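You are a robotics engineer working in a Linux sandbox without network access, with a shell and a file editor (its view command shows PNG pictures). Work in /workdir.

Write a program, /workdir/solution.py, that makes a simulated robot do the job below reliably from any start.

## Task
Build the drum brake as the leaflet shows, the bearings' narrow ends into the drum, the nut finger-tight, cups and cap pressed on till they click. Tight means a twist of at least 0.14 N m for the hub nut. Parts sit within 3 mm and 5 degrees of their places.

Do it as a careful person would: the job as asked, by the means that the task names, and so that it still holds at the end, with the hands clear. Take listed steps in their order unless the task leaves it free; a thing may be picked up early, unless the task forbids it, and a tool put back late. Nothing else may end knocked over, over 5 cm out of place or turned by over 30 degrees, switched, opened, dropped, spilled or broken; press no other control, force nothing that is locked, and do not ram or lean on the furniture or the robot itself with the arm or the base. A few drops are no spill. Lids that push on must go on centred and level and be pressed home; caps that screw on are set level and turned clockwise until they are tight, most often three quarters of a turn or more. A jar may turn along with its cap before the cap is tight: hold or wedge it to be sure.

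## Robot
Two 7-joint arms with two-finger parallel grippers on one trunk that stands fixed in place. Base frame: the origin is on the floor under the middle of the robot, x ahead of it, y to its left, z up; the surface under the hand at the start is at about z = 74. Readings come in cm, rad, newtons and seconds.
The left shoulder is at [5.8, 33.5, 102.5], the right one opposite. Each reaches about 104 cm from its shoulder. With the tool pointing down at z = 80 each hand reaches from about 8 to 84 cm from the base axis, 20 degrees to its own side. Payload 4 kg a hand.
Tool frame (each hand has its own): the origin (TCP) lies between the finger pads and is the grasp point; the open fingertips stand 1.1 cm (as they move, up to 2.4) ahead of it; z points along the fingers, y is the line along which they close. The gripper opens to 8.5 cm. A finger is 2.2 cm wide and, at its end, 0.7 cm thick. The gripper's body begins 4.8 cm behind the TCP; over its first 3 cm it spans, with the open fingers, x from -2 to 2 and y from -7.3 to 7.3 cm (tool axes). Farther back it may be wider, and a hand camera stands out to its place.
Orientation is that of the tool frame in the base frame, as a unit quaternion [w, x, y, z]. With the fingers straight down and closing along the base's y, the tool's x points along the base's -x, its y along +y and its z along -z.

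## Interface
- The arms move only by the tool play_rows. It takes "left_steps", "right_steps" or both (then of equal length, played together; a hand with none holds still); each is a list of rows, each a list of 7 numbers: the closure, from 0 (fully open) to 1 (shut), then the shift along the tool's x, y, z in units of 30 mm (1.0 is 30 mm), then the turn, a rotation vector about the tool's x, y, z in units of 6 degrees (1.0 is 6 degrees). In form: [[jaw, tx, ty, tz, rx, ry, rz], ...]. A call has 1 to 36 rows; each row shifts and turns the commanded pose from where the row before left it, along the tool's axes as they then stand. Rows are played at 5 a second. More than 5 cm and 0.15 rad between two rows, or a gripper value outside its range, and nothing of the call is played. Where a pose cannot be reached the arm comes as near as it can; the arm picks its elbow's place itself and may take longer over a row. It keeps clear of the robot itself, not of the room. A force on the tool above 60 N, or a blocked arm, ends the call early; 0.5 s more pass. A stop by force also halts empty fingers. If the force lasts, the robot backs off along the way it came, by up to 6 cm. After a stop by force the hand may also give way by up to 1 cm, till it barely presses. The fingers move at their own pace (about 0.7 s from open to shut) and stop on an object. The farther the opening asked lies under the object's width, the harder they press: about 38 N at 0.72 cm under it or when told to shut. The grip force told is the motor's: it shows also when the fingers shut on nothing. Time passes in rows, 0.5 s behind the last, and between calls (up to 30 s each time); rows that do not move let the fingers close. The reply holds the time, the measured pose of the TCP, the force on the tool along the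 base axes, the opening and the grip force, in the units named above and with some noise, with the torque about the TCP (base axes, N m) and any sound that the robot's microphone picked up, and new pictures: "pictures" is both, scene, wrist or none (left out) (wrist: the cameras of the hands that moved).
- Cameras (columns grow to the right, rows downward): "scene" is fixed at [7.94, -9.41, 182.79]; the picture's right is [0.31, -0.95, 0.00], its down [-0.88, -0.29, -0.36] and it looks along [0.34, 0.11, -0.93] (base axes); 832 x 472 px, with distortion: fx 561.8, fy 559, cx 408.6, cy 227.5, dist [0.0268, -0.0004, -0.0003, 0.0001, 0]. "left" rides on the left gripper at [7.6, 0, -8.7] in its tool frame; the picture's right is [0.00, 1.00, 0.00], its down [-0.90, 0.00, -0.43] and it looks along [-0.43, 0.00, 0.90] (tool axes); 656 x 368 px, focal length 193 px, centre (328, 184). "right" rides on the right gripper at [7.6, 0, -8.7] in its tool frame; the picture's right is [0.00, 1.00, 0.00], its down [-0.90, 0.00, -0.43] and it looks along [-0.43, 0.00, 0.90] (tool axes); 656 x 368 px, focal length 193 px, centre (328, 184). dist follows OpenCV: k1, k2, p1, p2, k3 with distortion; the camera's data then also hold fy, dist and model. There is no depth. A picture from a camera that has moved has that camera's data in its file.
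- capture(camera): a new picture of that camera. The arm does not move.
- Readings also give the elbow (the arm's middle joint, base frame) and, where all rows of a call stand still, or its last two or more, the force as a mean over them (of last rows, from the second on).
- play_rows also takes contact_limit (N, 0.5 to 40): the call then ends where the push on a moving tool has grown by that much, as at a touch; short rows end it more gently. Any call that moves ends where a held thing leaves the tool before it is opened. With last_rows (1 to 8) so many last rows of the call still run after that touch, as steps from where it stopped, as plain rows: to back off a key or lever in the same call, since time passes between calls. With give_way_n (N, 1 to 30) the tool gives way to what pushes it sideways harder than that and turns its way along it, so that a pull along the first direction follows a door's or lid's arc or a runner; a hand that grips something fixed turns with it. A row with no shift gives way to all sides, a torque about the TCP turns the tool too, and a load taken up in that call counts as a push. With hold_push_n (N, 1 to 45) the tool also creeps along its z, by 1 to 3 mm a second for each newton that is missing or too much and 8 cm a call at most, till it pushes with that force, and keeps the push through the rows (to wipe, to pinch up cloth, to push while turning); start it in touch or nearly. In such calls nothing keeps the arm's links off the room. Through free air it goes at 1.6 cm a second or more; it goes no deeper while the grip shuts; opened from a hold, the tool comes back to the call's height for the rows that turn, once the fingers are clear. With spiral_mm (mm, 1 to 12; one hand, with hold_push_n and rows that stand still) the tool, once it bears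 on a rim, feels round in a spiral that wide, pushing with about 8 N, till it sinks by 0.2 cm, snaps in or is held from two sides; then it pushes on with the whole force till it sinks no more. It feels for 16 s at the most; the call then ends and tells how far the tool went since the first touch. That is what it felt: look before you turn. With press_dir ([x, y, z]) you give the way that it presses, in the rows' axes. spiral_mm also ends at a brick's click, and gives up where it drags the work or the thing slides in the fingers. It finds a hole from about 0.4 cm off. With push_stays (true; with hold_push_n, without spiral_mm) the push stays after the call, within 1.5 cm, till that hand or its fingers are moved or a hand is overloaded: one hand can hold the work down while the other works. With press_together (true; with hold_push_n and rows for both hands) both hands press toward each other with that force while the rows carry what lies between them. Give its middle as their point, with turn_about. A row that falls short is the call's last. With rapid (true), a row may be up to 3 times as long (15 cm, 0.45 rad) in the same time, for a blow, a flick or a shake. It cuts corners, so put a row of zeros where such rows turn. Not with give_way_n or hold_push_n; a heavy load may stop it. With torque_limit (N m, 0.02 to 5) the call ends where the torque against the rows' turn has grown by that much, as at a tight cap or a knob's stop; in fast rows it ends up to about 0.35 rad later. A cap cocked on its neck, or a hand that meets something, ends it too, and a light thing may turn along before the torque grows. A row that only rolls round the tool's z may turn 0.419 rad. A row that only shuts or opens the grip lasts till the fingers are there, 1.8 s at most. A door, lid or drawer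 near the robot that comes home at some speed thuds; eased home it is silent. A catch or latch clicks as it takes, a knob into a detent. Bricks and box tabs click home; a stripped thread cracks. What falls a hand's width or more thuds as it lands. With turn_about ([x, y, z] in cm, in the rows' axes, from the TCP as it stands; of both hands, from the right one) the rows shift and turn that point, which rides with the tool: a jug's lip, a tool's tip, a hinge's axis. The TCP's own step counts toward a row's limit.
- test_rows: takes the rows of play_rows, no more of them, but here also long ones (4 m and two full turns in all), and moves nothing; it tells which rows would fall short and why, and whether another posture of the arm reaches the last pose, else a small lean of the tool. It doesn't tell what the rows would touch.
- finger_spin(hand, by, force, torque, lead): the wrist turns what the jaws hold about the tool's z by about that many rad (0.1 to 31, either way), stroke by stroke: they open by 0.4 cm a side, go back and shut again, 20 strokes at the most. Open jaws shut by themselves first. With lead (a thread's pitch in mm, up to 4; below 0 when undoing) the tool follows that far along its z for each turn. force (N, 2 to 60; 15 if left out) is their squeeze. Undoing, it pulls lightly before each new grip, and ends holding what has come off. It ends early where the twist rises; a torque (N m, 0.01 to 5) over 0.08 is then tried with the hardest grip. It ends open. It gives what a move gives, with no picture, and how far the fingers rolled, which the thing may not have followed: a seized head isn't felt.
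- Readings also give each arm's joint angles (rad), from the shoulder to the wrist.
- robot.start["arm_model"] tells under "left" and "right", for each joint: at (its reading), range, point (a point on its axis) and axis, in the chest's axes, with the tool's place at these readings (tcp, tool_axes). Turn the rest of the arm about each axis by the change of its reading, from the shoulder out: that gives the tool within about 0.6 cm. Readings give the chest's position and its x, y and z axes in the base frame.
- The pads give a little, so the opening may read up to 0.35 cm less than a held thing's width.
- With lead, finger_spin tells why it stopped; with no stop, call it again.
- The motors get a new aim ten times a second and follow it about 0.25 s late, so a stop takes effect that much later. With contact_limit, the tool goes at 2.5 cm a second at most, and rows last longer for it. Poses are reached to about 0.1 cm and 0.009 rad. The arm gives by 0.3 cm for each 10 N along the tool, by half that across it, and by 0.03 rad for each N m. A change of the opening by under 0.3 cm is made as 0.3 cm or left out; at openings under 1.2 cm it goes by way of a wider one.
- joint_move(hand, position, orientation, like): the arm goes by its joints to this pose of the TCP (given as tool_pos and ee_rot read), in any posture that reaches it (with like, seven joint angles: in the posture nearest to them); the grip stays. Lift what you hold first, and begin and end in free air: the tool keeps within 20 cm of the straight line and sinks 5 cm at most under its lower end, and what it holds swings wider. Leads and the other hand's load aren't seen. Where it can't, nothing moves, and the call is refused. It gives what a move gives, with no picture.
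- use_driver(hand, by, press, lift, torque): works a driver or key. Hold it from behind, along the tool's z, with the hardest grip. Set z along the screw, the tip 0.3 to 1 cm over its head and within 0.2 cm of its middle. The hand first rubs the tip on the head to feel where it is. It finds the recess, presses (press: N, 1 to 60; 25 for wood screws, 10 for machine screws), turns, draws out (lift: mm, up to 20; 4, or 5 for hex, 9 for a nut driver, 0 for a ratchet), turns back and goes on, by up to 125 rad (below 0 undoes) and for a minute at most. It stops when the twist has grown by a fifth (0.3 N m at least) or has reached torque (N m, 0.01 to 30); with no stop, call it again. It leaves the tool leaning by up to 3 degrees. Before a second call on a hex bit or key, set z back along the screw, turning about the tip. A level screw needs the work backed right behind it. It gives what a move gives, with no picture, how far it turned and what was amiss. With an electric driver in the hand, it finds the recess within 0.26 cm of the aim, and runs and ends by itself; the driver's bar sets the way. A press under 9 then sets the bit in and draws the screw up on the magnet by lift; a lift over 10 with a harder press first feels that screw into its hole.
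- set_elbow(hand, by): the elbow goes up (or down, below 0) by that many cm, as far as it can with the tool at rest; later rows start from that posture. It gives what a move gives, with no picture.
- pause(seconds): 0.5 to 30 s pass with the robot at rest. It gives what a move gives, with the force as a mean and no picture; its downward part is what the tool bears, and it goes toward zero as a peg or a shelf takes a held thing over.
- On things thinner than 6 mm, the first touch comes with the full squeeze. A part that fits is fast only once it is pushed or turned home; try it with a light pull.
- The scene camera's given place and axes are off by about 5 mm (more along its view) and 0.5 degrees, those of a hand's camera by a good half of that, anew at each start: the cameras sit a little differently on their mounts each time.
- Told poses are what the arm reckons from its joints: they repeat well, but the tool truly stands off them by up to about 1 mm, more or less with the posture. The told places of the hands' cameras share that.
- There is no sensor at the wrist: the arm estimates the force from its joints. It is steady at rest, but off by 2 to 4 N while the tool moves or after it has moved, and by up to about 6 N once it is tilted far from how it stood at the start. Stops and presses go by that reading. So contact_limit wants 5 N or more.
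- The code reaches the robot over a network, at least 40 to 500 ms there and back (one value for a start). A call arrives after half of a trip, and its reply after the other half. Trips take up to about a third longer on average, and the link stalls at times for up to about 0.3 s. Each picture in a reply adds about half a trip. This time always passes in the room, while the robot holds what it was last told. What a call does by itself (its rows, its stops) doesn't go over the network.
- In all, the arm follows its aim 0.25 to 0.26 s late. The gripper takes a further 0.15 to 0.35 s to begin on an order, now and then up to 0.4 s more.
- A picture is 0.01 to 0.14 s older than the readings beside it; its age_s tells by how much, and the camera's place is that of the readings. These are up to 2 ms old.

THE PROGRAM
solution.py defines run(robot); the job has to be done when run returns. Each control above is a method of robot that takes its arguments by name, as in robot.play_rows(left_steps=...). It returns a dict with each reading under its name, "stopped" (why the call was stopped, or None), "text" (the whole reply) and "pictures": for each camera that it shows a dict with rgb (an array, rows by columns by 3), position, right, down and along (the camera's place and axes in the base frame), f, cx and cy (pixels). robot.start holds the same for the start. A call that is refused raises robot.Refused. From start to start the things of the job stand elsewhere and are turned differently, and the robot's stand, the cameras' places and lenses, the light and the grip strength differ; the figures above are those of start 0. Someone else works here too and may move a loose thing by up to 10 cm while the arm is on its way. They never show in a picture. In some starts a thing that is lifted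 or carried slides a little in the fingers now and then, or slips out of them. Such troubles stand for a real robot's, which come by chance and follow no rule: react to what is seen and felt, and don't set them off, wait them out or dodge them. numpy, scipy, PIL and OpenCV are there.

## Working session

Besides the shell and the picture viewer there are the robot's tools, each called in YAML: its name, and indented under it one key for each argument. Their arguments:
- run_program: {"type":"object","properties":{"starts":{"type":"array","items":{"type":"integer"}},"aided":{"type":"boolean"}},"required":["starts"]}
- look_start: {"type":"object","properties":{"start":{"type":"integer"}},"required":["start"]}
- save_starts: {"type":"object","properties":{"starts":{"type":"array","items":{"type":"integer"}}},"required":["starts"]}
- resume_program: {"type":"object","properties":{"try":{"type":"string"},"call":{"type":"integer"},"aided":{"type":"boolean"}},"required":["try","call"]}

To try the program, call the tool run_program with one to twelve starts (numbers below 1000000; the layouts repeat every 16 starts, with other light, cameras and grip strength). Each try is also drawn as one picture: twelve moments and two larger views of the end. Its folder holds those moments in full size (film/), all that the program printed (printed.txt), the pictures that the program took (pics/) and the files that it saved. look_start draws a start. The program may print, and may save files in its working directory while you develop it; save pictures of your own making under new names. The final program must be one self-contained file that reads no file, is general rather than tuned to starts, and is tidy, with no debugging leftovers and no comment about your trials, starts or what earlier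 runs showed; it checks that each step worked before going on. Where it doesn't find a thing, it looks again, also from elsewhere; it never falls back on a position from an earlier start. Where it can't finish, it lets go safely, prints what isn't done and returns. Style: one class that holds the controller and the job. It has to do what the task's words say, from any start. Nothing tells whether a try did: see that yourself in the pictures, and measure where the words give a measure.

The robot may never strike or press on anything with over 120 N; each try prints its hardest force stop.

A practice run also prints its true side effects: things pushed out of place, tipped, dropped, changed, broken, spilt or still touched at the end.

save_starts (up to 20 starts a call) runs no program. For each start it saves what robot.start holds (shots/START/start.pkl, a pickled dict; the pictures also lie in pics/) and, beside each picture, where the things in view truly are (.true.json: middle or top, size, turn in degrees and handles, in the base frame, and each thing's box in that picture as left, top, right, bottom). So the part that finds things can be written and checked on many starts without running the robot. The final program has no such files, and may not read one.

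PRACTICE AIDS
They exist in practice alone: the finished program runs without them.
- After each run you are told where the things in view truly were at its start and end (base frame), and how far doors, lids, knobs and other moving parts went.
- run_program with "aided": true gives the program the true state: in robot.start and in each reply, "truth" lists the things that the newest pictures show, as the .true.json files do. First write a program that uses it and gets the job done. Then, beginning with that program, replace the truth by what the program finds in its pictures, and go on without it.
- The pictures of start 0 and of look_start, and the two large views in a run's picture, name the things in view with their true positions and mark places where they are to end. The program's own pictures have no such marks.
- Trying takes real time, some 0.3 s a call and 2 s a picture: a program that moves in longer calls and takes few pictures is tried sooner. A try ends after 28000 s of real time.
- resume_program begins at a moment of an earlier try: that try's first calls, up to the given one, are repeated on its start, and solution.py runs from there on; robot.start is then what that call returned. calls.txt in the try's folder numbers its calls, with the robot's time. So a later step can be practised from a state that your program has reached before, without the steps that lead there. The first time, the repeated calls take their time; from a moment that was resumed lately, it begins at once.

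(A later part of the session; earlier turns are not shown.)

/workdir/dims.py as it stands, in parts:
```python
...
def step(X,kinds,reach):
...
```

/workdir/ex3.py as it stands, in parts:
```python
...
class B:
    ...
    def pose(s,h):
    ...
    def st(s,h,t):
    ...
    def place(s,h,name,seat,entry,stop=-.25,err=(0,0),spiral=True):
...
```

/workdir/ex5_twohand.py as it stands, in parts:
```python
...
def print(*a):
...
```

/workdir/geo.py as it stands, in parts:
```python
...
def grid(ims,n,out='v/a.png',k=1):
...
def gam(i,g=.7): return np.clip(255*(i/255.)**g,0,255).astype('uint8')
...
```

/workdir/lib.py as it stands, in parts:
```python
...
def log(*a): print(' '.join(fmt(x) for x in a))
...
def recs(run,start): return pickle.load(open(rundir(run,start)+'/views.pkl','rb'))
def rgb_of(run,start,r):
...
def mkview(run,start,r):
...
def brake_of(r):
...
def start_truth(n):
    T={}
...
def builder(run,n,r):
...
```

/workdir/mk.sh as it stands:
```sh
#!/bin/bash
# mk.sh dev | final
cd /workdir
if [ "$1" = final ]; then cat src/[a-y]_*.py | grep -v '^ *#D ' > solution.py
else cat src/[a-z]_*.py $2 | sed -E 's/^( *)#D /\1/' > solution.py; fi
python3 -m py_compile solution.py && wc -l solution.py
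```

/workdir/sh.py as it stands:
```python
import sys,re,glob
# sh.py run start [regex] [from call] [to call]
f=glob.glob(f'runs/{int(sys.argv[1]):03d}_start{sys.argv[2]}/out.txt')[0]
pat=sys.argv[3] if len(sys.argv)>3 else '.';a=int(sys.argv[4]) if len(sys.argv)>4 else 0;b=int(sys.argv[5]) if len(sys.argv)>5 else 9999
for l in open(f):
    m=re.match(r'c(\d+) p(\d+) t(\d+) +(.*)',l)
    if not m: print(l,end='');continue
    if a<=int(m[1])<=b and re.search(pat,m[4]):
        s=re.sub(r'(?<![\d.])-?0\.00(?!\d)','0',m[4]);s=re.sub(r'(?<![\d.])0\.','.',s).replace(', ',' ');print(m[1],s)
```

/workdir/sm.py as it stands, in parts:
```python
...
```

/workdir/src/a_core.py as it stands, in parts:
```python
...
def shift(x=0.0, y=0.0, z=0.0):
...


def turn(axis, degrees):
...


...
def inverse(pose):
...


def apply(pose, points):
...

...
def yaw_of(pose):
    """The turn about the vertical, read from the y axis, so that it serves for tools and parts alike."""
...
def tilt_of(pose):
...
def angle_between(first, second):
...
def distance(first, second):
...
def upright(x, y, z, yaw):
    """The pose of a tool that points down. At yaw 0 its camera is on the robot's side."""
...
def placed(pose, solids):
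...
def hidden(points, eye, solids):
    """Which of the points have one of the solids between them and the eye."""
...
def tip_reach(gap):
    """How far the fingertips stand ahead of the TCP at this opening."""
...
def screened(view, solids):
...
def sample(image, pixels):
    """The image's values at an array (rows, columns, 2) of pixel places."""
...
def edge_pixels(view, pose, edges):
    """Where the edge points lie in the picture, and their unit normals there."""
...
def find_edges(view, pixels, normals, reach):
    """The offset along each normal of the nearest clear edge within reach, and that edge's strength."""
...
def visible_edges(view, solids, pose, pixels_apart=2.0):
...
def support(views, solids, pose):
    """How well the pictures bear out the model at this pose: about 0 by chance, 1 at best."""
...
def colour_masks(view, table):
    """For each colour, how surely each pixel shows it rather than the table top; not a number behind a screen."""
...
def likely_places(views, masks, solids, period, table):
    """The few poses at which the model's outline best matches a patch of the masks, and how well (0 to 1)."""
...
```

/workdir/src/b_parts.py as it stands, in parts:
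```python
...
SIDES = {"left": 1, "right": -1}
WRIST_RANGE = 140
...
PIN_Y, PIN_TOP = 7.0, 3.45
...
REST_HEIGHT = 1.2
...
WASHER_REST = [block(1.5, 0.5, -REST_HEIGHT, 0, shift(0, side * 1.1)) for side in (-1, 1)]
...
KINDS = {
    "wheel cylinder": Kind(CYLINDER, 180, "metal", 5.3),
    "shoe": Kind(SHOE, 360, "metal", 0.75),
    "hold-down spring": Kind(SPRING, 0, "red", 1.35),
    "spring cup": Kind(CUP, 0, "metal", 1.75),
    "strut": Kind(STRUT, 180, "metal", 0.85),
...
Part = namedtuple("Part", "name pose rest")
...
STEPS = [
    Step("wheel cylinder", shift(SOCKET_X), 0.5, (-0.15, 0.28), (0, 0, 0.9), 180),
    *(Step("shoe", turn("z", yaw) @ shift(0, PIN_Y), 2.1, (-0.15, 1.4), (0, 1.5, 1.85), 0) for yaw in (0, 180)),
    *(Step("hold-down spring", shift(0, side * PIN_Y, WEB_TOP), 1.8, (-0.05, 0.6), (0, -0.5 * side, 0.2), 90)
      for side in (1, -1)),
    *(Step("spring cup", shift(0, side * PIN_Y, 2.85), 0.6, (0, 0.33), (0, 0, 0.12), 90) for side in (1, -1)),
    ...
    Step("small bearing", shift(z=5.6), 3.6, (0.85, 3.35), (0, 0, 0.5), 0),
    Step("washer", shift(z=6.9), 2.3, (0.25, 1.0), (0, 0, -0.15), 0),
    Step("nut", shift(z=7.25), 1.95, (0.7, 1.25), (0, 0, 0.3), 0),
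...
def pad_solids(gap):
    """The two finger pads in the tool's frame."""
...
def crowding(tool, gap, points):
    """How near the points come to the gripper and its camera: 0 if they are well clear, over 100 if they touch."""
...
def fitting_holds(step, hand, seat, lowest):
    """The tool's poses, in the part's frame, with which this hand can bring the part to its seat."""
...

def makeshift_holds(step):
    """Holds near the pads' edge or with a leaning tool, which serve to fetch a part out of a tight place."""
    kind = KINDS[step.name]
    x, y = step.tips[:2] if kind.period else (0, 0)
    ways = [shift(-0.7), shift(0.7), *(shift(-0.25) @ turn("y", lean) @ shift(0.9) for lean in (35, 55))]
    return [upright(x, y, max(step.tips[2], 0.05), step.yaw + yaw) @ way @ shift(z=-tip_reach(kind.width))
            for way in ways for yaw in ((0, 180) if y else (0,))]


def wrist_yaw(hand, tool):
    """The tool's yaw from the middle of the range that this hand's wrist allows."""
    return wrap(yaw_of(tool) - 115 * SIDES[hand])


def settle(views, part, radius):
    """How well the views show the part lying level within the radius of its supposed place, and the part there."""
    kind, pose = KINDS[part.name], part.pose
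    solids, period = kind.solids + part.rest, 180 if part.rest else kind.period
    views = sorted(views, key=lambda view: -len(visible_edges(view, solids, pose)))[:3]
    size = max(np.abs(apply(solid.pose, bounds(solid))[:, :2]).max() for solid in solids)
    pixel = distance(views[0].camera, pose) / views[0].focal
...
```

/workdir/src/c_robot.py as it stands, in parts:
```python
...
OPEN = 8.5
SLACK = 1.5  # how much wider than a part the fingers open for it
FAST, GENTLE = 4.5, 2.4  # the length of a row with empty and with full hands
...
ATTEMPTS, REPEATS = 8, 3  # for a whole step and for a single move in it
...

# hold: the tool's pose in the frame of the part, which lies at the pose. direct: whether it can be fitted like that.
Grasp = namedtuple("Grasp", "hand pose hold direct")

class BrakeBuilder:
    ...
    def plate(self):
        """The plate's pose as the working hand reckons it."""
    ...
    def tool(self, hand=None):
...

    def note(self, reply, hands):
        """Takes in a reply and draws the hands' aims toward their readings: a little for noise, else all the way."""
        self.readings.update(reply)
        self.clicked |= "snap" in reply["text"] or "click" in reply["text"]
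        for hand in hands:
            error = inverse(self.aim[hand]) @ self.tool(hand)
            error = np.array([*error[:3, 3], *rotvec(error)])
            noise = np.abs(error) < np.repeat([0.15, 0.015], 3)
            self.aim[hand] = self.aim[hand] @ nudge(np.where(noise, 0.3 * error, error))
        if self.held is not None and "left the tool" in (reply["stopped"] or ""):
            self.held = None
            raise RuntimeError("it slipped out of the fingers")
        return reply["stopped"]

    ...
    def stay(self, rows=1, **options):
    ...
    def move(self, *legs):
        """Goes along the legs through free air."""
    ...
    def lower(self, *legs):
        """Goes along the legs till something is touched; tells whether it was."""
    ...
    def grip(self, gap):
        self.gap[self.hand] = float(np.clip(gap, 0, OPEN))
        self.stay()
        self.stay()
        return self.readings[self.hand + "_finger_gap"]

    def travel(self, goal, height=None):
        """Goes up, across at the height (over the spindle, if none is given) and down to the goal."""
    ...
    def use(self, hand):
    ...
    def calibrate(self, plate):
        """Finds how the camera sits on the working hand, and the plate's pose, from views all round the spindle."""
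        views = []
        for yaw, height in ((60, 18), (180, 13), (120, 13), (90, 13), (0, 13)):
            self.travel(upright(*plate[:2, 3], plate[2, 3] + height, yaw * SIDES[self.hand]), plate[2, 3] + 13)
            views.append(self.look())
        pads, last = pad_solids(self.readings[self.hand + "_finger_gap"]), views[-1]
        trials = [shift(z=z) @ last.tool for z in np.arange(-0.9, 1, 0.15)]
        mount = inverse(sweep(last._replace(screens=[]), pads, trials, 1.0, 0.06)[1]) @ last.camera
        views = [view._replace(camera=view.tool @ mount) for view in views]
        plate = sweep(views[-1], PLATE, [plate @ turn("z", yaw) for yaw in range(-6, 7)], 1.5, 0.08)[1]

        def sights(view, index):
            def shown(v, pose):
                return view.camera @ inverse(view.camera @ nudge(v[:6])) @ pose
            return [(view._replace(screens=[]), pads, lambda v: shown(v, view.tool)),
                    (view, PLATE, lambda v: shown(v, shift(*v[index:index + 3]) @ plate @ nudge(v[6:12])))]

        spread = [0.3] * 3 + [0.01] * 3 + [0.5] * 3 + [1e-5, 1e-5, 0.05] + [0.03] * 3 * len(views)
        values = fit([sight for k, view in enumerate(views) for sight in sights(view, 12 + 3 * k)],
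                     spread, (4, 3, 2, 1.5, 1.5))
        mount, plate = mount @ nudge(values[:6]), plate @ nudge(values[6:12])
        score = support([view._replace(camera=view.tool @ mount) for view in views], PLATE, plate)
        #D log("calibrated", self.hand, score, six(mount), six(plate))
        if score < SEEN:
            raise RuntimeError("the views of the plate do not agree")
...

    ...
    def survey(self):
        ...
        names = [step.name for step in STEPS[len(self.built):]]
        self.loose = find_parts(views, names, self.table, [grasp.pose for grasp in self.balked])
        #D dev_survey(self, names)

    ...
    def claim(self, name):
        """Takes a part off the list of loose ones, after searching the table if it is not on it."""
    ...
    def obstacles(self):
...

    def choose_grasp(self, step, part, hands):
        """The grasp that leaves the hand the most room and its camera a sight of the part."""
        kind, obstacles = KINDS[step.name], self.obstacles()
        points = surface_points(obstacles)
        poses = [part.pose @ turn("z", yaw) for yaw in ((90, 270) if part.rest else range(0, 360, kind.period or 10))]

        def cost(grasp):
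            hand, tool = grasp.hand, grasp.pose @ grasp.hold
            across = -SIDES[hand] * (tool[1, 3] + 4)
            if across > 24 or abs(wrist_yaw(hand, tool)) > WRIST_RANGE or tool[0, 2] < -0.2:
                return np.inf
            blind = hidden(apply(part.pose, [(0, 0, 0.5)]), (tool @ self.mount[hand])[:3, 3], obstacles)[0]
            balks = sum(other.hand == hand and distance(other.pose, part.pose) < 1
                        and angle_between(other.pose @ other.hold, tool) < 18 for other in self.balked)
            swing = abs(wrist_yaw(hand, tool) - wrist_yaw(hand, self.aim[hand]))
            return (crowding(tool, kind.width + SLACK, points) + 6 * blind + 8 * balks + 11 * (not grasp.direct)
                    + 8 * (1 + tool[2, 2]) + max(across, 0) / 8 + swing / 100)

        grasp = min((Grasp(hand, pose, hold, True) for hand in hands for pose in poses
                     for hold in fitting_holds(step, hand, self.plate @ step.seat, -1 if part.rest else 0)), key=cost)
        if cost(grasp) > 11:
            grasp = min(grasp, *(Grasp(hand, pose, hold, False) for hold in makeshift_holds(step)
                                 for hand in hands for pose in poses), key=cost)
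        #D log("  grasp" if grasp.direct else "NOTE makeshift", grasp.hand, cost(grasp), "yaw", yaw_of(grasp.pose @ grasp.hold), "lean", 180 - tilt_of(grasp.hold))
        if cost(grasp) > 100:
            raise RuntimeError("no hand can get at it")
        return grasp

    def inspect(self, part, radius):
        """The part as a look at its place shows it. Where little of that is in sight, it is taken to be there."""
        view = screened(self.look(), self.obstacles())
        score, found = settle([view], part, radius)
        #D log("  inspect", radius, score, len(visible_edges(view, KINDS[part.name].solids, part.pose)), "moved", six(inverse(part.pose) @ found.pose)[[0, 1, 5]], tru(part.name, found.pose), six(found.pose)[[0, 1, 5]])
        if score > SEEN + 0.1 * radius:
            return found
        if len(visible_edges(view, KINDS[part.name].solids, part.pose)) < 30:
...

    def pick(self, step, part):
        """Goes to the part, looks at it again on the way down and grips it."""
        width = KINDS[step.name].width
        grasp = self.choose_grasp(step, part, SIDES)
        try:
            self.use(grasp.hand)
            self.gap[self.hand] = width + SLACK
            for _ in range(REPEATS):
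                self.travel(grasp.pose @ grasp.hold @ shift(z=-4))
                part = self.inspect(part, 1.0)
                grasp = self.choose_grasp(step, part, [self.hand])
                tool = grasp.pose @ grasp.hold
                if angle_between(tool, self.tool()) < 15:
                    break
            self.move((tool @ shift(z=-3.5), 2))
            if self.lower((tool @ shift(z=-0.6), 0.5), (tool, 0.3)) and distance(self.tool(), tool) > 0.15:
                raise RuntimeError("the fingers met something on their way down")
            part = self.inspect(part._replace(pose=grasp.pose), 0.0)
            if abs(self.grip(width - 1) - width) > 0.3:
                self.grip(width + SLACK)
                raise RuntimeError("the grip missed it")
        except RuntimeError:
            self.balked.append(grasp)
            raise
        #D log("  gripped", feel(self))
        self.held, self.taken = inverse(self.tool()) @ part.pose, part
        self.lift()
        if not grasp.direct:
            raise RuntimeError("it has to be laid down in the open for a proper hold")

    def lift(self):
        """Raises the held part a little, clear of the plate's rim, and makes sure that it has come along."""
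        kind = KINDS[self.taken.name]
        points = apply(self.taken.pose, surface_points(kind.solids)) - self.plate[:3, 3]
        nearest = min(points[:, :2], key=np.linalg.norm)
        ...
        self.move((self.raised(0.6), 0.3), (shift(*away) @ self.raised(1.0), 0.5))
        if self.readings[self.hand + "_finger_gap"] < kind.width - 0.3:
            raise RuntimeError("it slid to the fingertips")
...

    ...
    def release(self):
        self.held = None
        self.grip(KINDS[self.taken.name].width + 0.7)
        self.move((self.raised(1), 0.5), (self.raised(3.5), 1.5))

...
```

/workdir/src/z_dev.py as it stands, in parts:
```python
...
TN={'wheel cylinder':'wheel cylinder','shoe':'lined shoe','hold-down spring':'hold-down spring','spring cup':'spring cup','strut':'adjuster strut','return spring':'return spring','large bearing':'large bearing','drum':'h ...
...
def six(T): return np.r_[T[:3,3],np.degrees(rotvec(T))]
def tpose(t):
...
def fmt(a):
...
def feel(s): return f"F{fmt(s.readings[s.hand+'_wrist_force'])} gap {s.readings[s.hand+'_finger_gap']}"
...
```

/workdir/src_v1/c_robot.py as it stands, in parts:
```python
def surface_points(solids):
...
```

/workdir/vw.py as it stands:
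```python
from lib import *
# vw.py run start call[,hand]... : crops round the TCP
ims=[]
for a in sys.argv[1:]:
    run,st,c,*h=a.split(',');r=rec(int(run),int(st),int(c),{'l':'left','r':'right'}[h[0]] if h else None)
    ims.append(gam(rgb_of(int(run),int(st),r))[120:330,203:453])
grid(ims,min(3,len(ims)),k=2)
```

View /workdir/v/a.png

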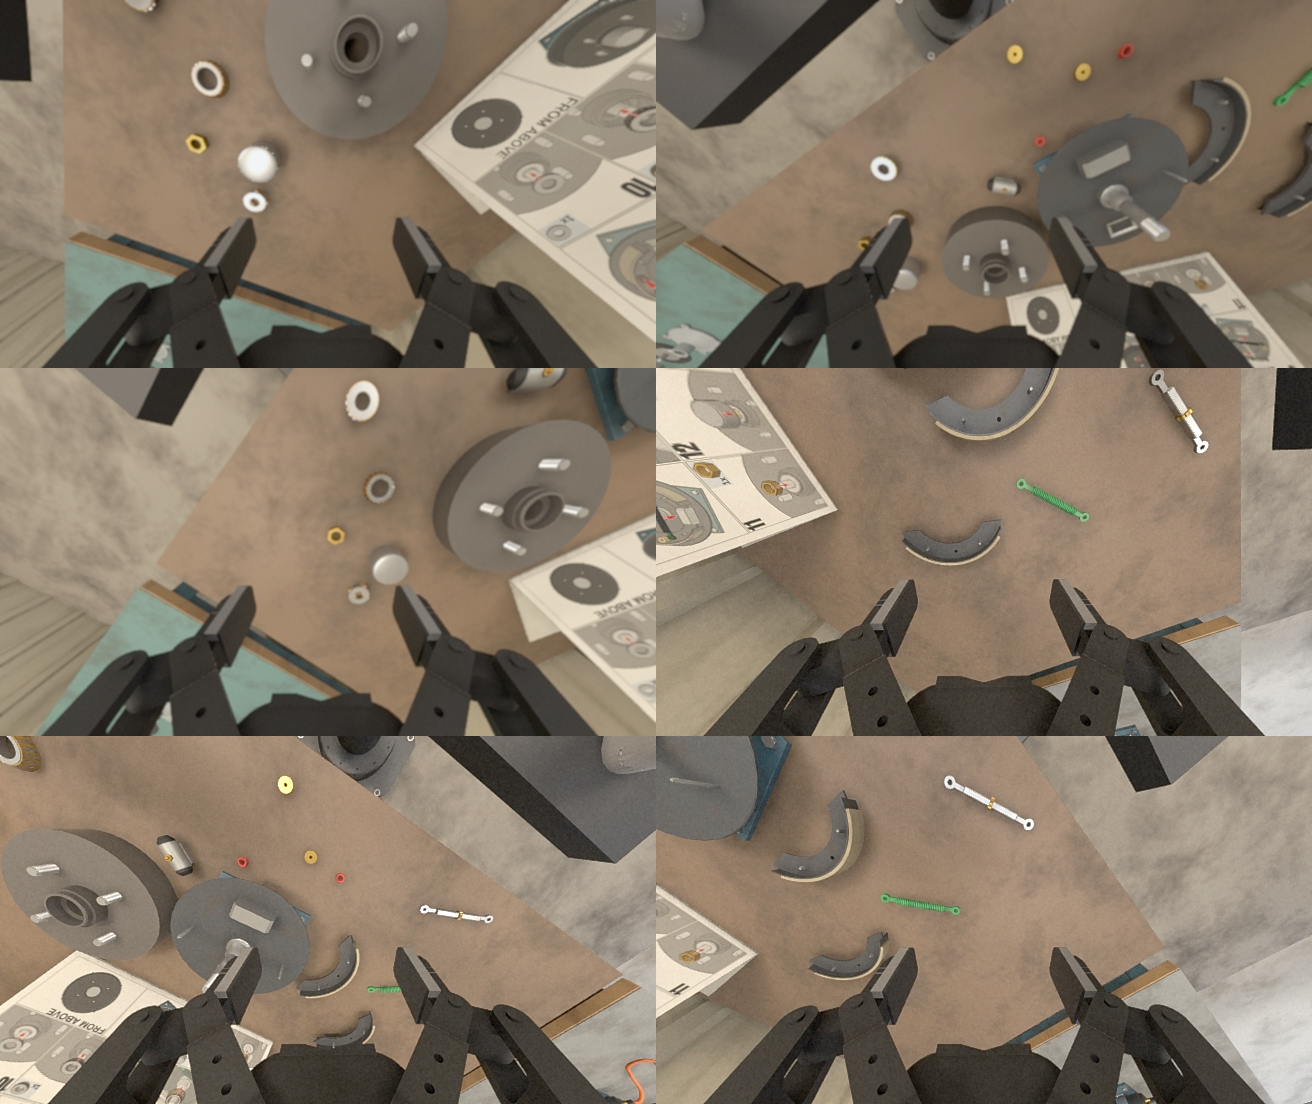

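```bash
cd /workdir && python3 - <<'E'
b=open('src/b_parts.py').read()
i=b.index('def makeshift_holds');j=b.index('def wrist_yaw')
b=b[:i]+'''def makeshift_holds(step):
    """Holds, each with its width, that serve to fetch a part out of a tight place.

    They take it at other points too, near the edge of the pads or with a leaning tool.
    """
    kind, (_, y, z) = KINDS[step.name], step.tips
    tips = upright(0, y if kind.period else 0, max(z, 0.05), step.yaw)
    pinches = [(tips, kind.width)]
    if step.name == "wheel cylinder":
        pinches += [(tips @ turn("z", 90) @ shift(x), 2.27) for x in (-0.6, 0.6)]
    elif step.name == "shoe":
        pinches += [(shift(0, -PIN_Y) @ turn("z", yaw) @ shift(0, PIN_Y) @ tips, kind.width) for yaw in (-18, 18)]
    elif kind.period == 180:
        pinches += [(shift(0, 1.6 - y) @ tips, kind.width)]
    ways = [shift(-0.7), shift(0.7), *(shift(-0.25) @ turn("y", lean) @ shift(0.9) for lean in (35, 55))]
    return [(tips @ turn("z", yaw) @ way @ shift(z=-tip_reach(width)), width)
            for tips, width in pinches for yaw in ((0, 180) if kind.period > 90 else (0,)) for way in ways]


'''+b[j:]
open('src/b_parts.py','w').write(b)
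c=open('src/c_robot.py').read()
c=c.replace('"hand pose hold direct"','"hand pose hold width direct"').replace("SLACK = 1.5","SLACK = 1.3")
c=c.replace("crowding(tool, kind.width + SLACK, points)","crowding(tool, grasp.width + SLACK, points)")
c=c.replace("Grasp(hand, pose, hold, True)","Grasp(hand, pose, hold, kind.width, True)")
c=c.replace("Grasp(hand, pose, hold, False) for hold in makeshift_holds(step)","Grasp(hand, pose, hold, width, False) for hold, width in makeshift_holds(step)")
c=c.replace('''        width = KINDS[step.name].width
        grasp = self.choose''','''        grasp = self.choose''')
c=c.replace('''            self.gap[self.hand] = width + SLACK
            for _ in range(REPEATS):
''','''            for _ in range(REPEATS):
                self.gap[self.hand] = grasp.width + SLACK
''')
c=c.replace("self.grip(width - 1) - width","self.grip(grasp.width - 1) - grasp.width").replace("self.grip(width + SLACK)","self.grip(grasp.width + SLACK)")
c=c.replace('''        kind = KINDS[self.taken.name]
        points = apply(self.taken.pose, surface_points(kind.solids)) - self.plate[:3, 3]''','''        opening = self.opening()
        points = apply(self.taken.pose, surface_points(KINDS[self.taken.name].solids)) - self.plate[:3, 3]''')
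c=c.replace('''if self.readings[self.hand + "_finger_gap"] < kind.width - 0.3:''','''if self.opening() < opening - 0.3:''')
c=c.replace('''    def note(self''','''    def opening(self):
        return self.readings[self.hand + "_finger_gap"]

    def note(self''')
c=c.replace('''        self.stay()
        return self.readings[self.hand + "_finger_gap"]''','''        self.stay()
        return self.opening()''').replace('pad_solids(self.readings[self.hand + "_finger_gap"])','pad_solids(self.opening())')
c=c.replace("self.grip(KINDS[self.taken.name].width + 0.7)","self.grip(self.opening() + 0.75)")
open('src/c_robot.py','w').write(c)
E
cat > t7.py <<'E'
from lib import *
from collections import Counter
rng=np.random.default_rng(int(sys.argv[1]));NT={v:k for k,v in TN.items()}
r=recs(20,5)[-1];res={}
for it in range(int(sys.argv[2])):
    n=it%16;B=builder(20,5,r);k=rng.choice([i for i in range(15) if i!=10]);st=STEPS[k];B.built=STEPS[:k]
    P=[Part(NT[t['name']],tpose(t),WASHER_REST if 'thrust' in t['name'] else []) for t in start_truth(n) if t['name'] in NT]
    for s in B.built: P.pop([p.name for p in P].index(s.name))
    if st.name not in [p.name for p in P]: continue
    B.loose=P;p=B.claim(st.name);ob=B.obstacles();tree=cKDTree(surface_points(ob));sp=surface_points(KINDS[p.name].solids)
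    for _ in range(200):
        a=rng.uniform(0,6.3);d=rng.uniform(5,10);q=shift(d*np.cos(a),d*np.sin(a))@p.pose@turn('z',rng.uniform(-20,20));pts=apply(q,sp)
        if tree.query(pts)[0].min()>1 and pts[:,0].min()>28.5 and pts[:,0].max()<76 and not hidden(pts,np.array([54,3,600.]),ob).any(): break
    try:
        g=B.choose_grasp(st,p._replace(pose=q),SIDES);o='direct' if g.direct else f'lean{180-tilt_of(g.hold):.0f}'
    except RuntimeError: o='FAIL';log(n,st.name,six(q)[[0,1,5]])
    res.setdefault(st.name,Counter())[o]+=1
for k,v in res.items(): print(k,dict(v))
E
python3 st.py gripped 17 | cut -c1-100; time python3 t7.py 0 800
```

```text
wheel cylinder 8 | min -1.90 -1.40 -.70 5.32 | max .80 .50 1.70 5.33
shoe 18 | min -2.60 -2.20 .00 .75 | max 1.50 1.90 4.40 .77
hold-down spring 15 | min -1.40 -2.80 -.30 1.32 | max 2.00 1.40 2.10 1.41
spring cup 12 | min -.70 -1.30 -1.20 1.72 | max .70 1.40 2.20 1.81
strut 6 | min -1.30 -2.00 -.40 .87 | max 2.40 .40 3.10 .92
return spring 5 | min -1.40 -2.60 -.20 1.20 | max 3.20 .90 1.40 1.21
large bearing 5 | min -1.40 -1.30 -.20 4.32 | max 2.00 -.70 5.20 4.51
drum 10 | min -3.10 -1.80 -1.00 1.12 | max .90 .60 2.40 1.12
small bearing 6 | min -1.40 -1.30 -.70 3.79 | max .30 .60 1.40 3.88
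washer 5 | min -2.00 -1.40 -.10 3.41 | max .80 .10 1.00 3.44
nut 4 | min -1.80 -1.20 .30 2.39 | max .50 .60 2.90 2.40
cap 4 | min -1.50 -2.20 .30 5.44 | max .40 -.50 2.30 5.49
15 washer [48.02 -43.17 19.23]
7 washer [51.61 -36.49 -22.09]
0 washer [48.87 -36.40 -37.06]
6 washer [53.40 -37.85 3.55]
11 washer [61.26 -39.16 7.68]
15 washer [47.59 -41.66 6.00]
5 washer [58.48 -39.26 -19.16]
washer {'direct': 44, 'lean0': 3, 'FAIL': 7, 'lean35': 1}
return spring {'direct': 52, 'lean35': 1}
cap {'direct': 57}
small bearing {'direct': 60}
wheel cylinder {'direct': 52, 'lean0': 7, 'lean35': 1}
shoe {'direct': 99, 'lean0': 1}
strut {'direct': 71, 'lean0': 1}
spring cup {'direct': 113, 'lean35': 2, 'lean0': 3, 'lean55': 2}
large bearing {'direct': 46}
hold-down spring {'direct': 117, 'lean55': 1, 'lean35': 1}
nut {'direct': 58}
real	1m55.087s
user	1m53.580s
sys	0m0.509s
```

```bash
cd /workdir && python3 - <<'E'
b=open('src/b_parts.py').read()
b=b.replace('(0.25, 1.0), (0, 0, -0.15), 0)','(0.25, 1.0), (0, 0, -0.5), 0)')
b=b.replace('''def wrist_yaw''','''def turned(part, yaw):
    """The part turned about its own axis on what it lies on."""
    return Part(part.name, part.pose @ turn("z", yaw), placed(turn("z", -yaw), part.rest))


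def wrist_yaw''')
open('src/b_parts.py','w').write(b)
c=open('src/c_robot.py').read()
c=c.replace('''# hold: the tool's pose in the frame of the part, which lies at the pose. direct: whether it can be fitted like that.
Grasp = namedtuple("Grasp", "hand pose hold width direct")''','''# tool: the hand's pose as it grips. width: what the fingers span. direct: whether the part can be fitted like that.
Grasp = namedtuple("Grasp", "hand part tool width direct")''')
c=c.replace("[grasp.pose for grasp in self.balked]","[grasp.part.pose for grasp in self.balked]")
i=c.index('    def choose_grasp');j=c.index('    def inspect')
c=c[:i]+'''    def choose_grasp(self, step, part, hands):
        """The grasp that leaves the hand the most room and its camera a sight of the part."""
        kind, obstacles = KINDS[step.name], self.obstacles()
        points = surface_points(obstacles)

        def cost(grasp):
            hand, tool = grasp.hand, grasp.tool
            across = -SIDES[hand] * (tool[1, 3] + 4)
            if across > 24 or abs(wrist_yaw(hand, tool)) > WRIST_RANGE or tool[0, 2] < -0.2:
                return np.inf
            blind = hidden(apply(part.pose, [(0, 0, 0.5)]), (tool @ self.mount[hand])[:3, 3], obstacles)[0]
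            balks = sum(other.hand == hand and distance(other.tool, tool) < 1 and angle_between(other.tool, tool) < 18
                        for other in self.balked)
            swing = abs(wrist_yaw(hand, tool) - wrist_yaw(hand, self.aim[hand]))
            return (crowding(tool, grasp.width + SLACK, points) + 6 * blind + 8 * balks + 11 * (not grasp.direct)
                    + 8 * (1 + tool[2, 2]) + max(across, 0) / 8 + swing / 100 + 2 * (tool - part.pose)[2, 3] * bool(part.rest))

        direct, makeshift = [], []
        for hand in hands:
            for yaw in range(0, 360, kind.period or 10):
                alike = turned(part, yaw)
                lowest = -REST_HEIGHT if part.rest and yaw % 180 == 90 else 0
                direct += [Grasp(hand, alike, alike.pose @ hold, kind.width, True)
                           for hold in fitting_holds(step, hand, self.plate @ step.seat, lowest)]
                makeshift += [Grasp(hand, alike, alike.pose @ hold, width, False)
                              for hold, width in makeshift_holds(step)]
        grasp = min(direct, key=cost)
        if cost(grasp) > 11:
            grasp = min(grasp, *makeshift, key=cost)
        #D log("  grasp" if grasp.direct else "NOTE makeshift", grasp.hand, cost(grasp), "yaw", yaw_of(grasp.tool), "lean", 180 - tilt_of(grasp.tool))
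        if cost(grasp) > 100:
            raise RuntimeError("no hand can get at it")
        return grasp

'''+c[j:]
i=c.index('    def pick');j=c.index('    def lift')
c=c[:i]+'''    def pick(self, step, part):
        """Goes to the part, looks at it again on the way down, grips it and lifts it."""
        grasp = self.choose_grasp(step, part, SIDES)
        try:
            self.use(grasp.hand)
            for _ in range(REPEATS):
                self.gap[self.hand] = grasp.width + SLACK
                self.travel(grasp.tool @ shift(z=-4))
                part = self.inspect(part, 1.0)
                grasp = self.choose_grasp(step, part, [self.hand])
                if angle_between(grasp.tool, self.tool()) < 15:
                    break
            self.move((grasp.tool @ shift(z=-3.5), 2))
            touched = self.lower((grasp.tool @ shift(z=-0.6), 0.5), (grasp.tool, 0.3))
            if touched and distance(self.tool(), grasp.tool) > 0.15:
                raise RuntimeError("the fingers met something on their way down")
            part = self.inspect(grasp.part, 0.0)
            if abs(self.grip(grasp.width - 1) - grasp.width) > 0.3:
                #D log("  missed", feel(self))
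                self.grip(grasp.width + SLACK)
                raise RuntimeError("the grip missed it")
        except RuntimeError:
            self.balked.append(grasp)
            raise
        #D log("  gripped", feel(self))
        self.held, self.taken = inverse(self.tool()) @ part.pose, part
        self.lift()
        if not grasp.direct:
            self.taken = part._replace(rest=[])
            raise RuntimeError("it has to be laid down in the open for a proper hold")

'''+c[j:]
open('src/c_robot.py','w').write(c)
E
sed -i "s/tilt_of(g.hold)/tilt_of(g.tool)/; s/k=rng.choice(\[i for i in range(15) if i!=10\])/k=rng.choice([int(x) for x in sys.argv[3:]] or [i for i in range(15) if i!=10])/" t7.py; python3 t7.py 0 100 12; ./mk.sh dev
```

```text
washer {'direct': 100}
1317 solution.py
```

run_program:
  starts: [5]
  aided: true

```text
start 5: the program ran to its end; ended at 673 s after 358 calls; force stops 0; side effects: br rest tipped; picture: runs/021_start5/film.png
truly, at the start (base frame, cm): wheel cylinder middle [42.4, -19.0, 75.8], turned -128.0 degrees; lined shoe middle [54.2, 19.4, 75.5], turned 80.0 degrees; hold-down spring middle [38.5, 11.4, 74.5], turned -108.0 degrees; lined shoe middle [68.4, 31.7, 75.5], turned 67.0 degrees; hold-down spring middle [43.6, -2.2, 74.5], turned -71.0 degrees; adjuster strut middle [34.1, 31.6, 74.8], turned -70.0 degrees; return spring middle [52.0, 33.6, 74.6], turned -56.0 degrees; large bearing middle [44.4, -29.8, 74.7], turned -87.0 degrees; hub drum middle [58.9, -18.4, 77.3], turned -91.0 degrees; small bearing middle [35.2, -25.1, 74.6], turned -74.0 degrees; thrust washer middle [56.2, -44.0, 75.3], turned -118.0 degrees; spring cup middle [31.9, -0.6, 74.4], turned -107.0 degrees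; spring cup middle [38.1, 6.1, 74.4], turned -56.0 degrees; hub nut middle [45.2, -39.1, 74.6], turned -83.0 degrees; grease cap middle [54.5, -36.4, 75.9], turned -110.0 degrees
truly, at the end (base frame, cm): wheel cylinder middle [60.5, 3.0, 80.8], turned 90.0 degrees; lined shoe middle [54.0, 8.8, 80.5], turned 90.0 degrees; hold-down spring middle [54.1, -4.2, 81.3], turned -109.0 degrees; lined shoe middle [54.1, -2.9, 80.5], turned -91.0 degrees; hold-down spring middle [54.1, 10.0, 81.3], turned -170.0 degrees; adjuster strut middle [58.1, 2.9, 81.5], turned -89.0 degrees; return spring middle [50.0, 3.0, 81.3], turned -90.0 degrees; large bearing middle [54.0, 3.0, 81.2], turned -38.0 degrees; hub drum middle [58.9, -18.4, 77.3], turned -91.0 degrees; small bearing middle [35.2, -25.1, 74.6], turned -74.0 degrees; thrust washer middle [54.8, 0.0, 79.8], turned 89.0 degrees; spring cup middle [54.0, 10.0, 82.3], turned -114.0 degrees; spring cup middle [54.0, -4.0, 82.3], turned -58.0 degrees; hub nut middle [45.2, -39.1, 74.6], turned -83.0 degrees; grease cap middle [54.5, -36.4, 75.9], turned -110.0 degrees
Stopped: the large bearing is not to be seen. Not fitted: large bearing, drum, small bearing, washer, nut, cap
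```

```bash
cd /workdir && ls runs | tail -2; python3 sm.py 21
```

```text
020_start5
021_start5
runs/021_start5 last: setup 
   hold-down spring: 90 NOTE makeshift left 13.55 yaw -170.00 lean 35.00; 92 NOTE makeshift left 13.45 yaw -170.00 lean 35.00; 99 it has to be laid down in the op; 
   large bearing: 240 it slipped out of the fingers; 255 missing [washer]; 255 NOTE odd thrust washer [54.80 0.10 79.80] 157; 255 NOTE odd washer rest [55.80 -0.40 80.30] 157; 314 it does not go home; 329 missing [large bearing washer]; 329 NOTE odd large bearing [54.00 3.00 81.20] 3; 329 NOTE odd thrust washer [54.80 0.00 79.80] 158; 329 NOTE odd washer rest [55.80 -0.40 80.30] 157; 329 NOTE odd washer rest [55.80 -0.70 80.30] 156; 342 missing [large bearing washer]; 342 NOTE odd large bearing [54.00 3.00 81.20] 3; 342 NOTE odd thrust washer [54.80 0.00 79.80] 158; 342 NOTE odd washer rest [55.80 -0.40 80.30] 157; 342 NOTE odd washer rest [55.80 -0.70 80.30] 156; 355 missing [large bearing washer]; 355 NOTE odd large bearing [54.00 3.00 81.20] 3; 355 NOTE odd thrust washer [54.80 0.00 79.80] 158; 355 NOTE odd washer rest [55.80 -0.40 80.30] 157; 355 NOTE odd washer rest [55.80 -0.70 80.30] 156;
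```

```bash
cd /workdir && python3 sh.py 21 5 . 228 285 | cut -c1-200; python3 sh.py 21 5 . 90 104 | cut -c1-160; python3 vw.py 21,5,233 21,5,236 2>&1 | tail -1
```

```text
228 inspect 1.00 .46 128 moved [-.07 .02 0] TRUE [44.4 -29.8] foot 74.0 yaw -87.0 tilt 0 [56.26 -43.99 0]
228 grasp right 0 yaw -60.00 lean 0
231 inspect 0 .54 130 moved [.09 .01 0] TRUE [44.4 -29.8] foot 74.0 yaw -87.0 tilt 0 [56.32 -44.06 -60.00]
233 gripped F[-.40 0 .50] gap 4.28
235 hold .34 .01 [-.04 -.04 -.05 .19 1.18 0] TRUE [44.4 -29.8] foot 74.0 yaw -87.0 tilt 0 [.13 -.04 -.24 -.09 0 0] at [56.29 -44.02 75.02] F[1.70 .80 .30] gap 4.28
237 hold .33 0 [.01 .01 -.04 .01 .67 0] TRUE [44.4 -29.8] foot 74.0 yaw -87.0 tilt 0 [.13 0 -.17 -.19 -.04 0] at [53.66 3.05 89.46] F[1.50 -.80 .10] gap 4.28
239 lowered [0 -.06 7.82 .19 -.16 .18] F[1.40 -.90 -.50] gap 4.28
240 >> [the right tool went since the first touch: [.32 -.26 -.46] stopped in row 5 (right hand): the held thing left the tool; the commanded pose is now the measured one]
240 SETBACK it slipped out of the fingers
240 STEP large bearing 1
255 SURVEY missing [washer]
255 NOTE odd thrust washer [54.80 .10 79.80] 157
255 NOTE odd washer rest [55.80 -.40 80.30] 157
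255 grasp right .05 yaw -50.00 lean 0
258 inspect 1.00 .60 199 moved [0 -.08 0] TRUE [44.4 -29.8] foot 74.0 yaw -87.0 tilt 0 [44.48 -29.83 0]
258 grasp right 0 yaw -50.00 lean 0
261 inspect 0 .61 243 moved [-.02 .02 0] TRUE [44.4 -29.8] foot 74.0 yaw -87.0 tilt 0 [44.48 -29.80 -50.00]
263 gripped F[.50 0 -.20] gap 4.48
265 hold .55 .01 [-.01 -.04 .01 .36 .36 0] TRUE [44.4 -29.8] foot 75.0 yaw -87.0 tilt 0 [-.07 -.03 .08 .37 .88 0] at [44.39 -29.81 75.02] F[.90 -.10 -2.80] gap 4.48
267 hold .57 .01 [0 0 -.02 .13 1.11 0] TRUE [53.9 3.1] foot 89.5 yaw -37.0 tilt 1 [.04 0 -.08 .27 1.54 0] at [53.87 3.08 89.53] F[1.50 -.10 -.10] gap 4.48
269 lowered [0 -.02 1.33 .34 .24 -.05] F[.50 -.50 .50] gap 4.48
276 press [.04 -.01] 1.37 [-.60 -.70 -.70] 2.88
277 press [-.02 .02] 1.28 [-2.20 -1.80 3.80] 2.88
278 press [-.02 .02] 1.23 [-2.50 -1.60 8.40] 2.88
279 press [-.04 .01] 1.03 [-.40 -1.50 11.20] 2.92
280 press [-.04 .03] 1.01 [-1.80 -2.50 16.60] 2.96
281 press [-.02 -.04] .66 [-.40 -.20 17.90] 3.00
282 press [-.03 .02] .48 [-1.10 -1.30 21.10] 2.64
283 press [-.04 -.02] .44 [-1.20 -1.20 25.80] 2.64
284 press [-.04 -.06] .41 [-2.80 -3.00 31.50] 2.72
285 press [-.05 -.10] .38 [-3.60 -2.80 37.20] 2.80
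90 RESULT .84 [.01 -.03 -.01 -.09 .10 .14] TRUE [54.0 -2.8] foot 79.0 yaw -90.0 tilt 0
90 STEP hold-down spring 0
90 NOTE makeshift left 13.55 yaw -170.00 lean 35.00
92 inspect 1.00 .82 61 moved [-.05 -.03 0] TRUE [43.6 -2.2] foot 74.0 yaw -71.0 tilt 0 [43.63 -2.20 0]
92 NOTE makeshift left 13.45 yaw -170.00 lean 35.00
95 inspect 0 .82 62 moved [.01 .01 0] TRUE [43.6 -2.2] foot 74.0 yaw -71.0 tilt 0 [43.62 -2.18 100.00]
97 gripped F[-1.10 2.30 1.20] gap 1.36
99 hold .60 -.05 [-.04 -.04 0 .11 -.14 0] TRUE [43.6 -2.2] foot 75.0 yaw -71.0 tilt 0 [-.01 -.01 .68 -.01 -.37 0] at [43.61 -2.20 75.05] F[-.10 1.50 -1.50] gap 
99 SETBACK it has to be laid down in the open for a proper hold
99 STEP hold-down spring 1
102 put down [40.00 -2.00 74.04] -.01 F[-.80 2.70 5.00] gap 1.36
IndexError: list index out of range
```

```bash
cd /workdir && cat >> lib.py <<'E'
def surveys(run,n):
    R=[r for r in recs(run,n) if 'survey' in r['by'][-2:]];k=4 if run<19 else 6
    return [R[i:i+k] for i in range(0,len(R)-k+1,k)]
def sviews(run,n,rs): return [screened(mkview(run,n,r),brake_of(r)) for r in rs],rs[-1]['plates'][rs[-1]['hand']][2,3]-5,list({(t['name'],round(t['centre'][0]),round(t['centre'][1])):t for r in rs for t in r['truth']}.values())
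E
cat > t6.py <<'E'
from lib import *
for run,n in [(20,5)]:
    for rs in surveys(run,n)[:3]:
        V,table,T=sviews(run,n,rs);masks=[colour_masks(v,table)['metal'] for v in V];print()
        Vr=[v for v,r in zip(V,rs) if r['hand']=='right']
        for nm,rest,h in('washer',[],0),('washer',WASHER_REST,1.2),('small bearing',[],0),('large bearing',[],0):
            o=[f'{nm[:2]}{h}:']
            for m,p in likely_places(V,masks,KINDS[nm].solids,0,table+h):
                s,p=settle(V,Part(nm,p,rest),.8);t=min(T,key=lambda t:distance(tpose(t),p.pose))
                if 'washer' in t['name'] or 'bear' in t['name']: o.append(f"| {t['name'][:2]} m{m:.2f} s{s:.2f} "+fmt([support([v],KINDS[nm].solids+rest,p.pose) for v in Vr]))
            print(*o)
ims=[]
for run,n in (21,5),(17,6),(17,8):
  for nm in 'large bearing','small bearing','washer':
    R=[r for r in recs(run,n) if r['by'][-1]=='inspect' or r['by'][-2]=='inspect'];R=[r for r in R if STEPS[r['built']].name==nm]
    for r in R[:1]+R[2:3]: ims.append(gam(rgb_of(run,n,r))[135:235,278:378])
grid(ims,4,k=3)
E
python3 t6.py
```

```text
wa0: | sm m0.78 s0.48 [0.00 0.86 0.22] | la m0.52 s0.48 [0.61 0.36 0.33]
wa1.2: | sm m0.95 s0.56 [0.00 0.63 0.57] | th m0.89 s0.59 [0.64 0.51 0.49] | la m0.83 s0.54 [0.54 0.48 0.53]
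sm0: | sm m0.91 s0.81 [0.00 0.80 0.73] | wa m0.81 s0.65 [0.74 0.56 0.45] | la m0.72 s0.70 [0.55 0.68 0.67]
la0: | wa m0.61 s0.46 [0.40 0.43 0.44] | sm m0.59 s0.56 [0.00 0.63 0.52] | la m0.52 s0.80 [0.81 0.70 0.74]

wa0: | sm m0.87 s0.55 [0.30 0.32 0.70] | wa m0.67 s0.54 [0.86 0.00 0.13] | la m0.67 s0.43 [0.31 0.47 0.65]
wa1.2: | sm m0.98 s0.63 [0.20 0.60 0.67] | th m0.89 s0.67 [0.68 -0.03 0.63] | la m0.86 s0.51 [0.49 0.14 0.52]
sm0: | sm m0.97 s0.76 [0.29 0.73 0.73] | wa m0.90 s0.64 [0.75 0.00 0.44] | la m0.78 s0.48 [0.58 0.23 0.38]
la0: | wa m0.73 s0.46 [0.51 -0.10 0.38] | sm m0.65 s0.61 [0.33 0.66 0.55] | la m0.60 s0.81 [0.79 0.55 0.77]

wa0: | sm m0.92 s0.62 [0.00 0.46 0.70] | wa m0.69 s0.47 [0.07 0.05 0.75] | la m0.68 s0.43 [0.24 0.23 0.66]
wa1.2: | sm m0.97 s0.66 [0.00 0.64 0.62] | th m0.90 s0.59 [0.56 0.44 0.56] | la m0.84 s0.59 [0.52 0.62 0.54]
sm0: | sm m0.98 s0.81 [0.00 0.76 0.75] | wa m0.83 s0.57 [0.50 0.31 0.54] | la m0.78 s0.70 [0.59 0.73 0.57]
la0: | sm m0.70 s0.65 [0.00 0.69 0.56] | wa m0.68 s0.47 [0.55 0.31 0.36] | la m0.64 s0.80 [0.71 0.73 0.80]
```

View /workdir/v/a.png

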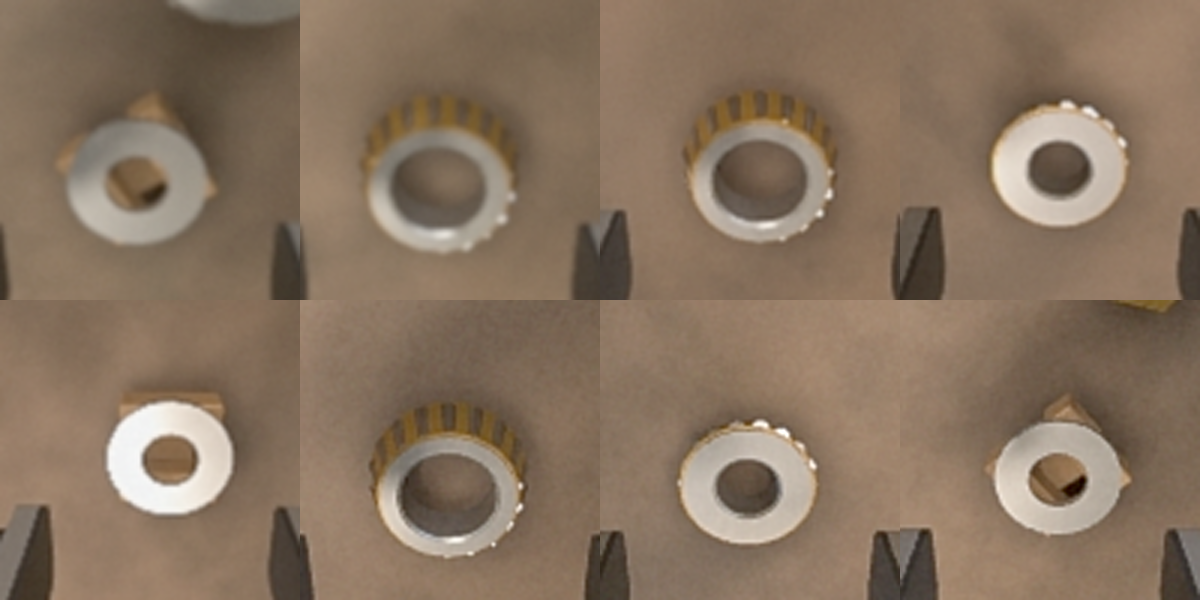

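```bash
cd /workdir && cat > t6.py <<'E'
from lib import *
def snug(views,solids,pose,w):
    tot,cnt=0,10
    for v in views:
        e=visible_edges(v,solids,pose)
        if len(e):
            px,nr=edge_pixels(v,pose,e);off,st=find_edges(v,px,nr,2.0)
            d=np.column_stack([nr[:,0]**2-nr[:,1]**2,2*nr[:,0]*nr[:,1]]);g=(sample(v.grain,px[None])[0]*d).sum(1)
            tot+=(g*(st>0)*np.exp(-(off/w)**2)).sum();cnt+=len(e)
    return tot/cnt
M=[('washer',[],0),('washer',WASHER_REST,1.2),('small bearing',[],0),('large bearing',[],0),('nut',[],0)]
res={}
def test(V,t,table,key):
    tp=tpose(t);k=[i for i,m in enumerate(M) if TN[m[0]]==t['name'] and abs(tp[2,3]-74-m[2])<.2]
    if not k or t['tilt']>3: return
    S=[]
    for nm,rest,h in M:
        s,p=settle(V,Part(nm,shift(*tp[:2,3],table+h),rest),1.0);so=KINDS[nm].solids
        W=sorted(V,key=lambda v:-len(visible_edges(v,so,p.pose)))[:3]
        S.append([s]+[snug(W,so+rest,p.pose,w) for w in(1,.6)]+[snug(W,so,p.pose,.6)])
    res.setdefault((key,k[0]),[]).append(np.array(S)/S[k[0]])
for run,n in [(20,5)]+[(17,k) for k in(0,1,4,6,7,8,9)]:
    for rs in surveys(run,n)[:3]+surveys(run,n)[-1:]*(n==4):
        V,table,T=sviews(run,n,rs)
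        for t in T:
            if t['name'] in [TN[m[0]] for m in M]: test(V,t,table,f'survey{len(rs)}')
for run,n in [(21,5),(14,2),(14,3)]+[(17,k) for k in(0,1,4,6,8)]:
    R=recs(run,n)
    for i,r in enumerate(R):
        if 'inspect' in r['by'][-2:] and r['tool'][2,3]>79.5:
            t=min(r['truth'],key=lambda t:np.linalg.norm(t['centre']-r['tool'][:3,3]))
            if np.linalg.norm(t['centre']-r['tool'][:3,3])<7.5:
                tb=r['plates'][r['hand']][2,3]-5;test([mkview(run,n,r)],t,tb,'near1')
                if distance(R[i+1]['tool'],r['tool'])<5: test([mkview(run,n,q) for q in R[i:i+2]],t,tb,'near2')
for k in sorted(res):
    v=np.array(res[k]).max(0);log(k[0],M[k[1]][0][:5],M[k[1]][2],len(res[k]),*v.T)
E
time python3 t6.py
```

```text
Traceback (most recent call last):
  File "/workdir/t6.py", line 34, in <module>
    if distance(R[i+1]['tool'],r['tool'])<5: test([mkview(run,n,q) for q in R[i:i+2]],t,tb,'near2')
                ~^^^^^
IndexError: list index out of range

real	1m37.022s
user	1m39.875s
sys	0m1.038s
```

```bash
cd /workdir && sed -i 's/for i,r in enumerate(R):/for i,r in enumerate(R[:-1]):/' t6.py && python3 t6.py
```

```text
near1 washe 0 1 [1.00 0.51 0.61 0.36 0.49] [1.00 0.34 0.47 0.23 0.41] [1.00 0.31 0.48 0.19 0.33] [1.00 0.44 0.48 0.19 0.33]
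near1 washe 1.20 10 [0.90 1.00 1.12 0.66 0.57] [0.56 1.00 1.24 0.57 0.62] [0.48 1.00 1.32 0.50 0.69] [0.41 1.00 1.07 0.38 0.54]
near1 small 0 8 [1.06 0.95 1.00 0.75 0.67] [0.61 0.76 1.00 0.51 0.47] [0.48 0.66 1.00 0.42 0.39] [0.48 0.92 1.00 0.42 0.39]
near1 large 0 10 [0.87 0.69 0.91 1.00 0.66] [0.54 0.61 0.98 1.00 0.55] [0.47 0.59 1.07 1.00 0.46] [0.47 0.78 1.07 1.00 0.46]
near1 nut 0 8 [0.85 0.61 0.72 0.58 1.00] [0.62 0.37 0.38 0.35 1.00] [0.52 0.30 0.31 0.25 1.00] [0.52 0.40 0.31 0.25 1.00]
near2 washe 0 1 [1.00 0.34 0.62 0.31 0.42] [1.00 0.32 0.72 0.27 0.52] [1.00 0.31 0.84 0.24 0.64] [1.00 0.37 0.84 0.24 0.64]
near2 washe 1.20 10 [0.73 1.00 1.11 0.64 0.59] [0.48 1.00 1.14 0.53 0.53] [0.38 1.00 1.15 0.45 0.49] [0.34 1.00 1.01 0.36 0.40]
near2 small 0 8 [0.89 0.90 1.00 0.67 0.63] [0.49 0.73 1.00 0.39 0.39] [0.38 0.63 1.00 0.32 0.33] [0.38 0.86 1.00 0.32 0.33]
near2 large 0 10 [0.80 0.63 0.86 1.00 0.56] [0.56 0.57 0.90 1.00 0.47] [0.51 0.57 0.95 1.00 0.44] [0.51 0.77 0.95 1.00 0.44]
near2 nut 0 8 [0.61 0.46 0.57 0.48 1.00] [0.42 0.30 0.34 0.30 1.00] [0.34 0.24 0.27 0.23 1.00] [0.34 0.33 0.27 0.23 1.00]
survey4 washe 0 1 [1.00 0.47 0.69 0.37 0.30] [1.00 0.37 0.47 0.24 0.32] [1.00 0.31 0.35 0.21 0.34] [1.00 0.44 0.35 0.21 0.34]
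survey4 washe 1.20 17 [0.97 1.00 1.13 0.81 0.77] [0.92 1.00 1.01 0.75 0.66] [0.85 1.00 1.04 0.75 0.76] [0.64 1.00 0.87 0.56 0.63]
survey4 small 0 17 [1.10 0.87 1.00 0.80 0.68] [0.71 0.72 1.00 0.72 0.54] [0.51 0.69 1.00 0.73 0.56] [0.51 0.99 1.00 0.73 0.56]
survey4 large 0 17 [0.67 0.71 0.73 1.00 0.61] [0.47 0.61 0.65 1.00 0.51] [0.43 0.55 0.67 1.00 0.43] [0.43 0.69 0.67 1.00 0.43]
survey4 nut 0 18 [0.70 0.52 0.61 0.51 1.00] [0.53 0.35 0.44 0.40 1.00] [0.48 0.31 0.39 0.37 1.00] [0.48 0.35 0.39 0.37 1.00]
survey6 washe 1.20 3 [0.88 1.00 1.12 0.80 0.78] [0.72 1.00 1.02 0.74 0.57] [0.71 1.00 0.96 0.79 0.57] [0.52 1.00 0.68 0.56 0.42]
survey6 small 0 3 [0.77 0.81 1.00 0.81 0.66] [0.40 0.64 1.00 0.61 0.49] [0.35 0.56 1.00 0.60 0.53] [0.35 0.81 1.00 0.60 0.53]
survey6 large 0 3 [0.53 0.71 0.88 1.00 0.52] [0.39 0.56 0.61 1.00 0.34] [0.35 0.52 0.52 1.00 0.28] [0.35 0.70 0.52 1.00 0.28]
survey6 nut 0 3 [0.55 0.50 0.58 0.53 1.00] [0.46 0.37 0.45 0.46 1.00] [0.51 0.38 0.49 0.55 1.00] [0.51 0.59 0.49 0.55 1.00]
```

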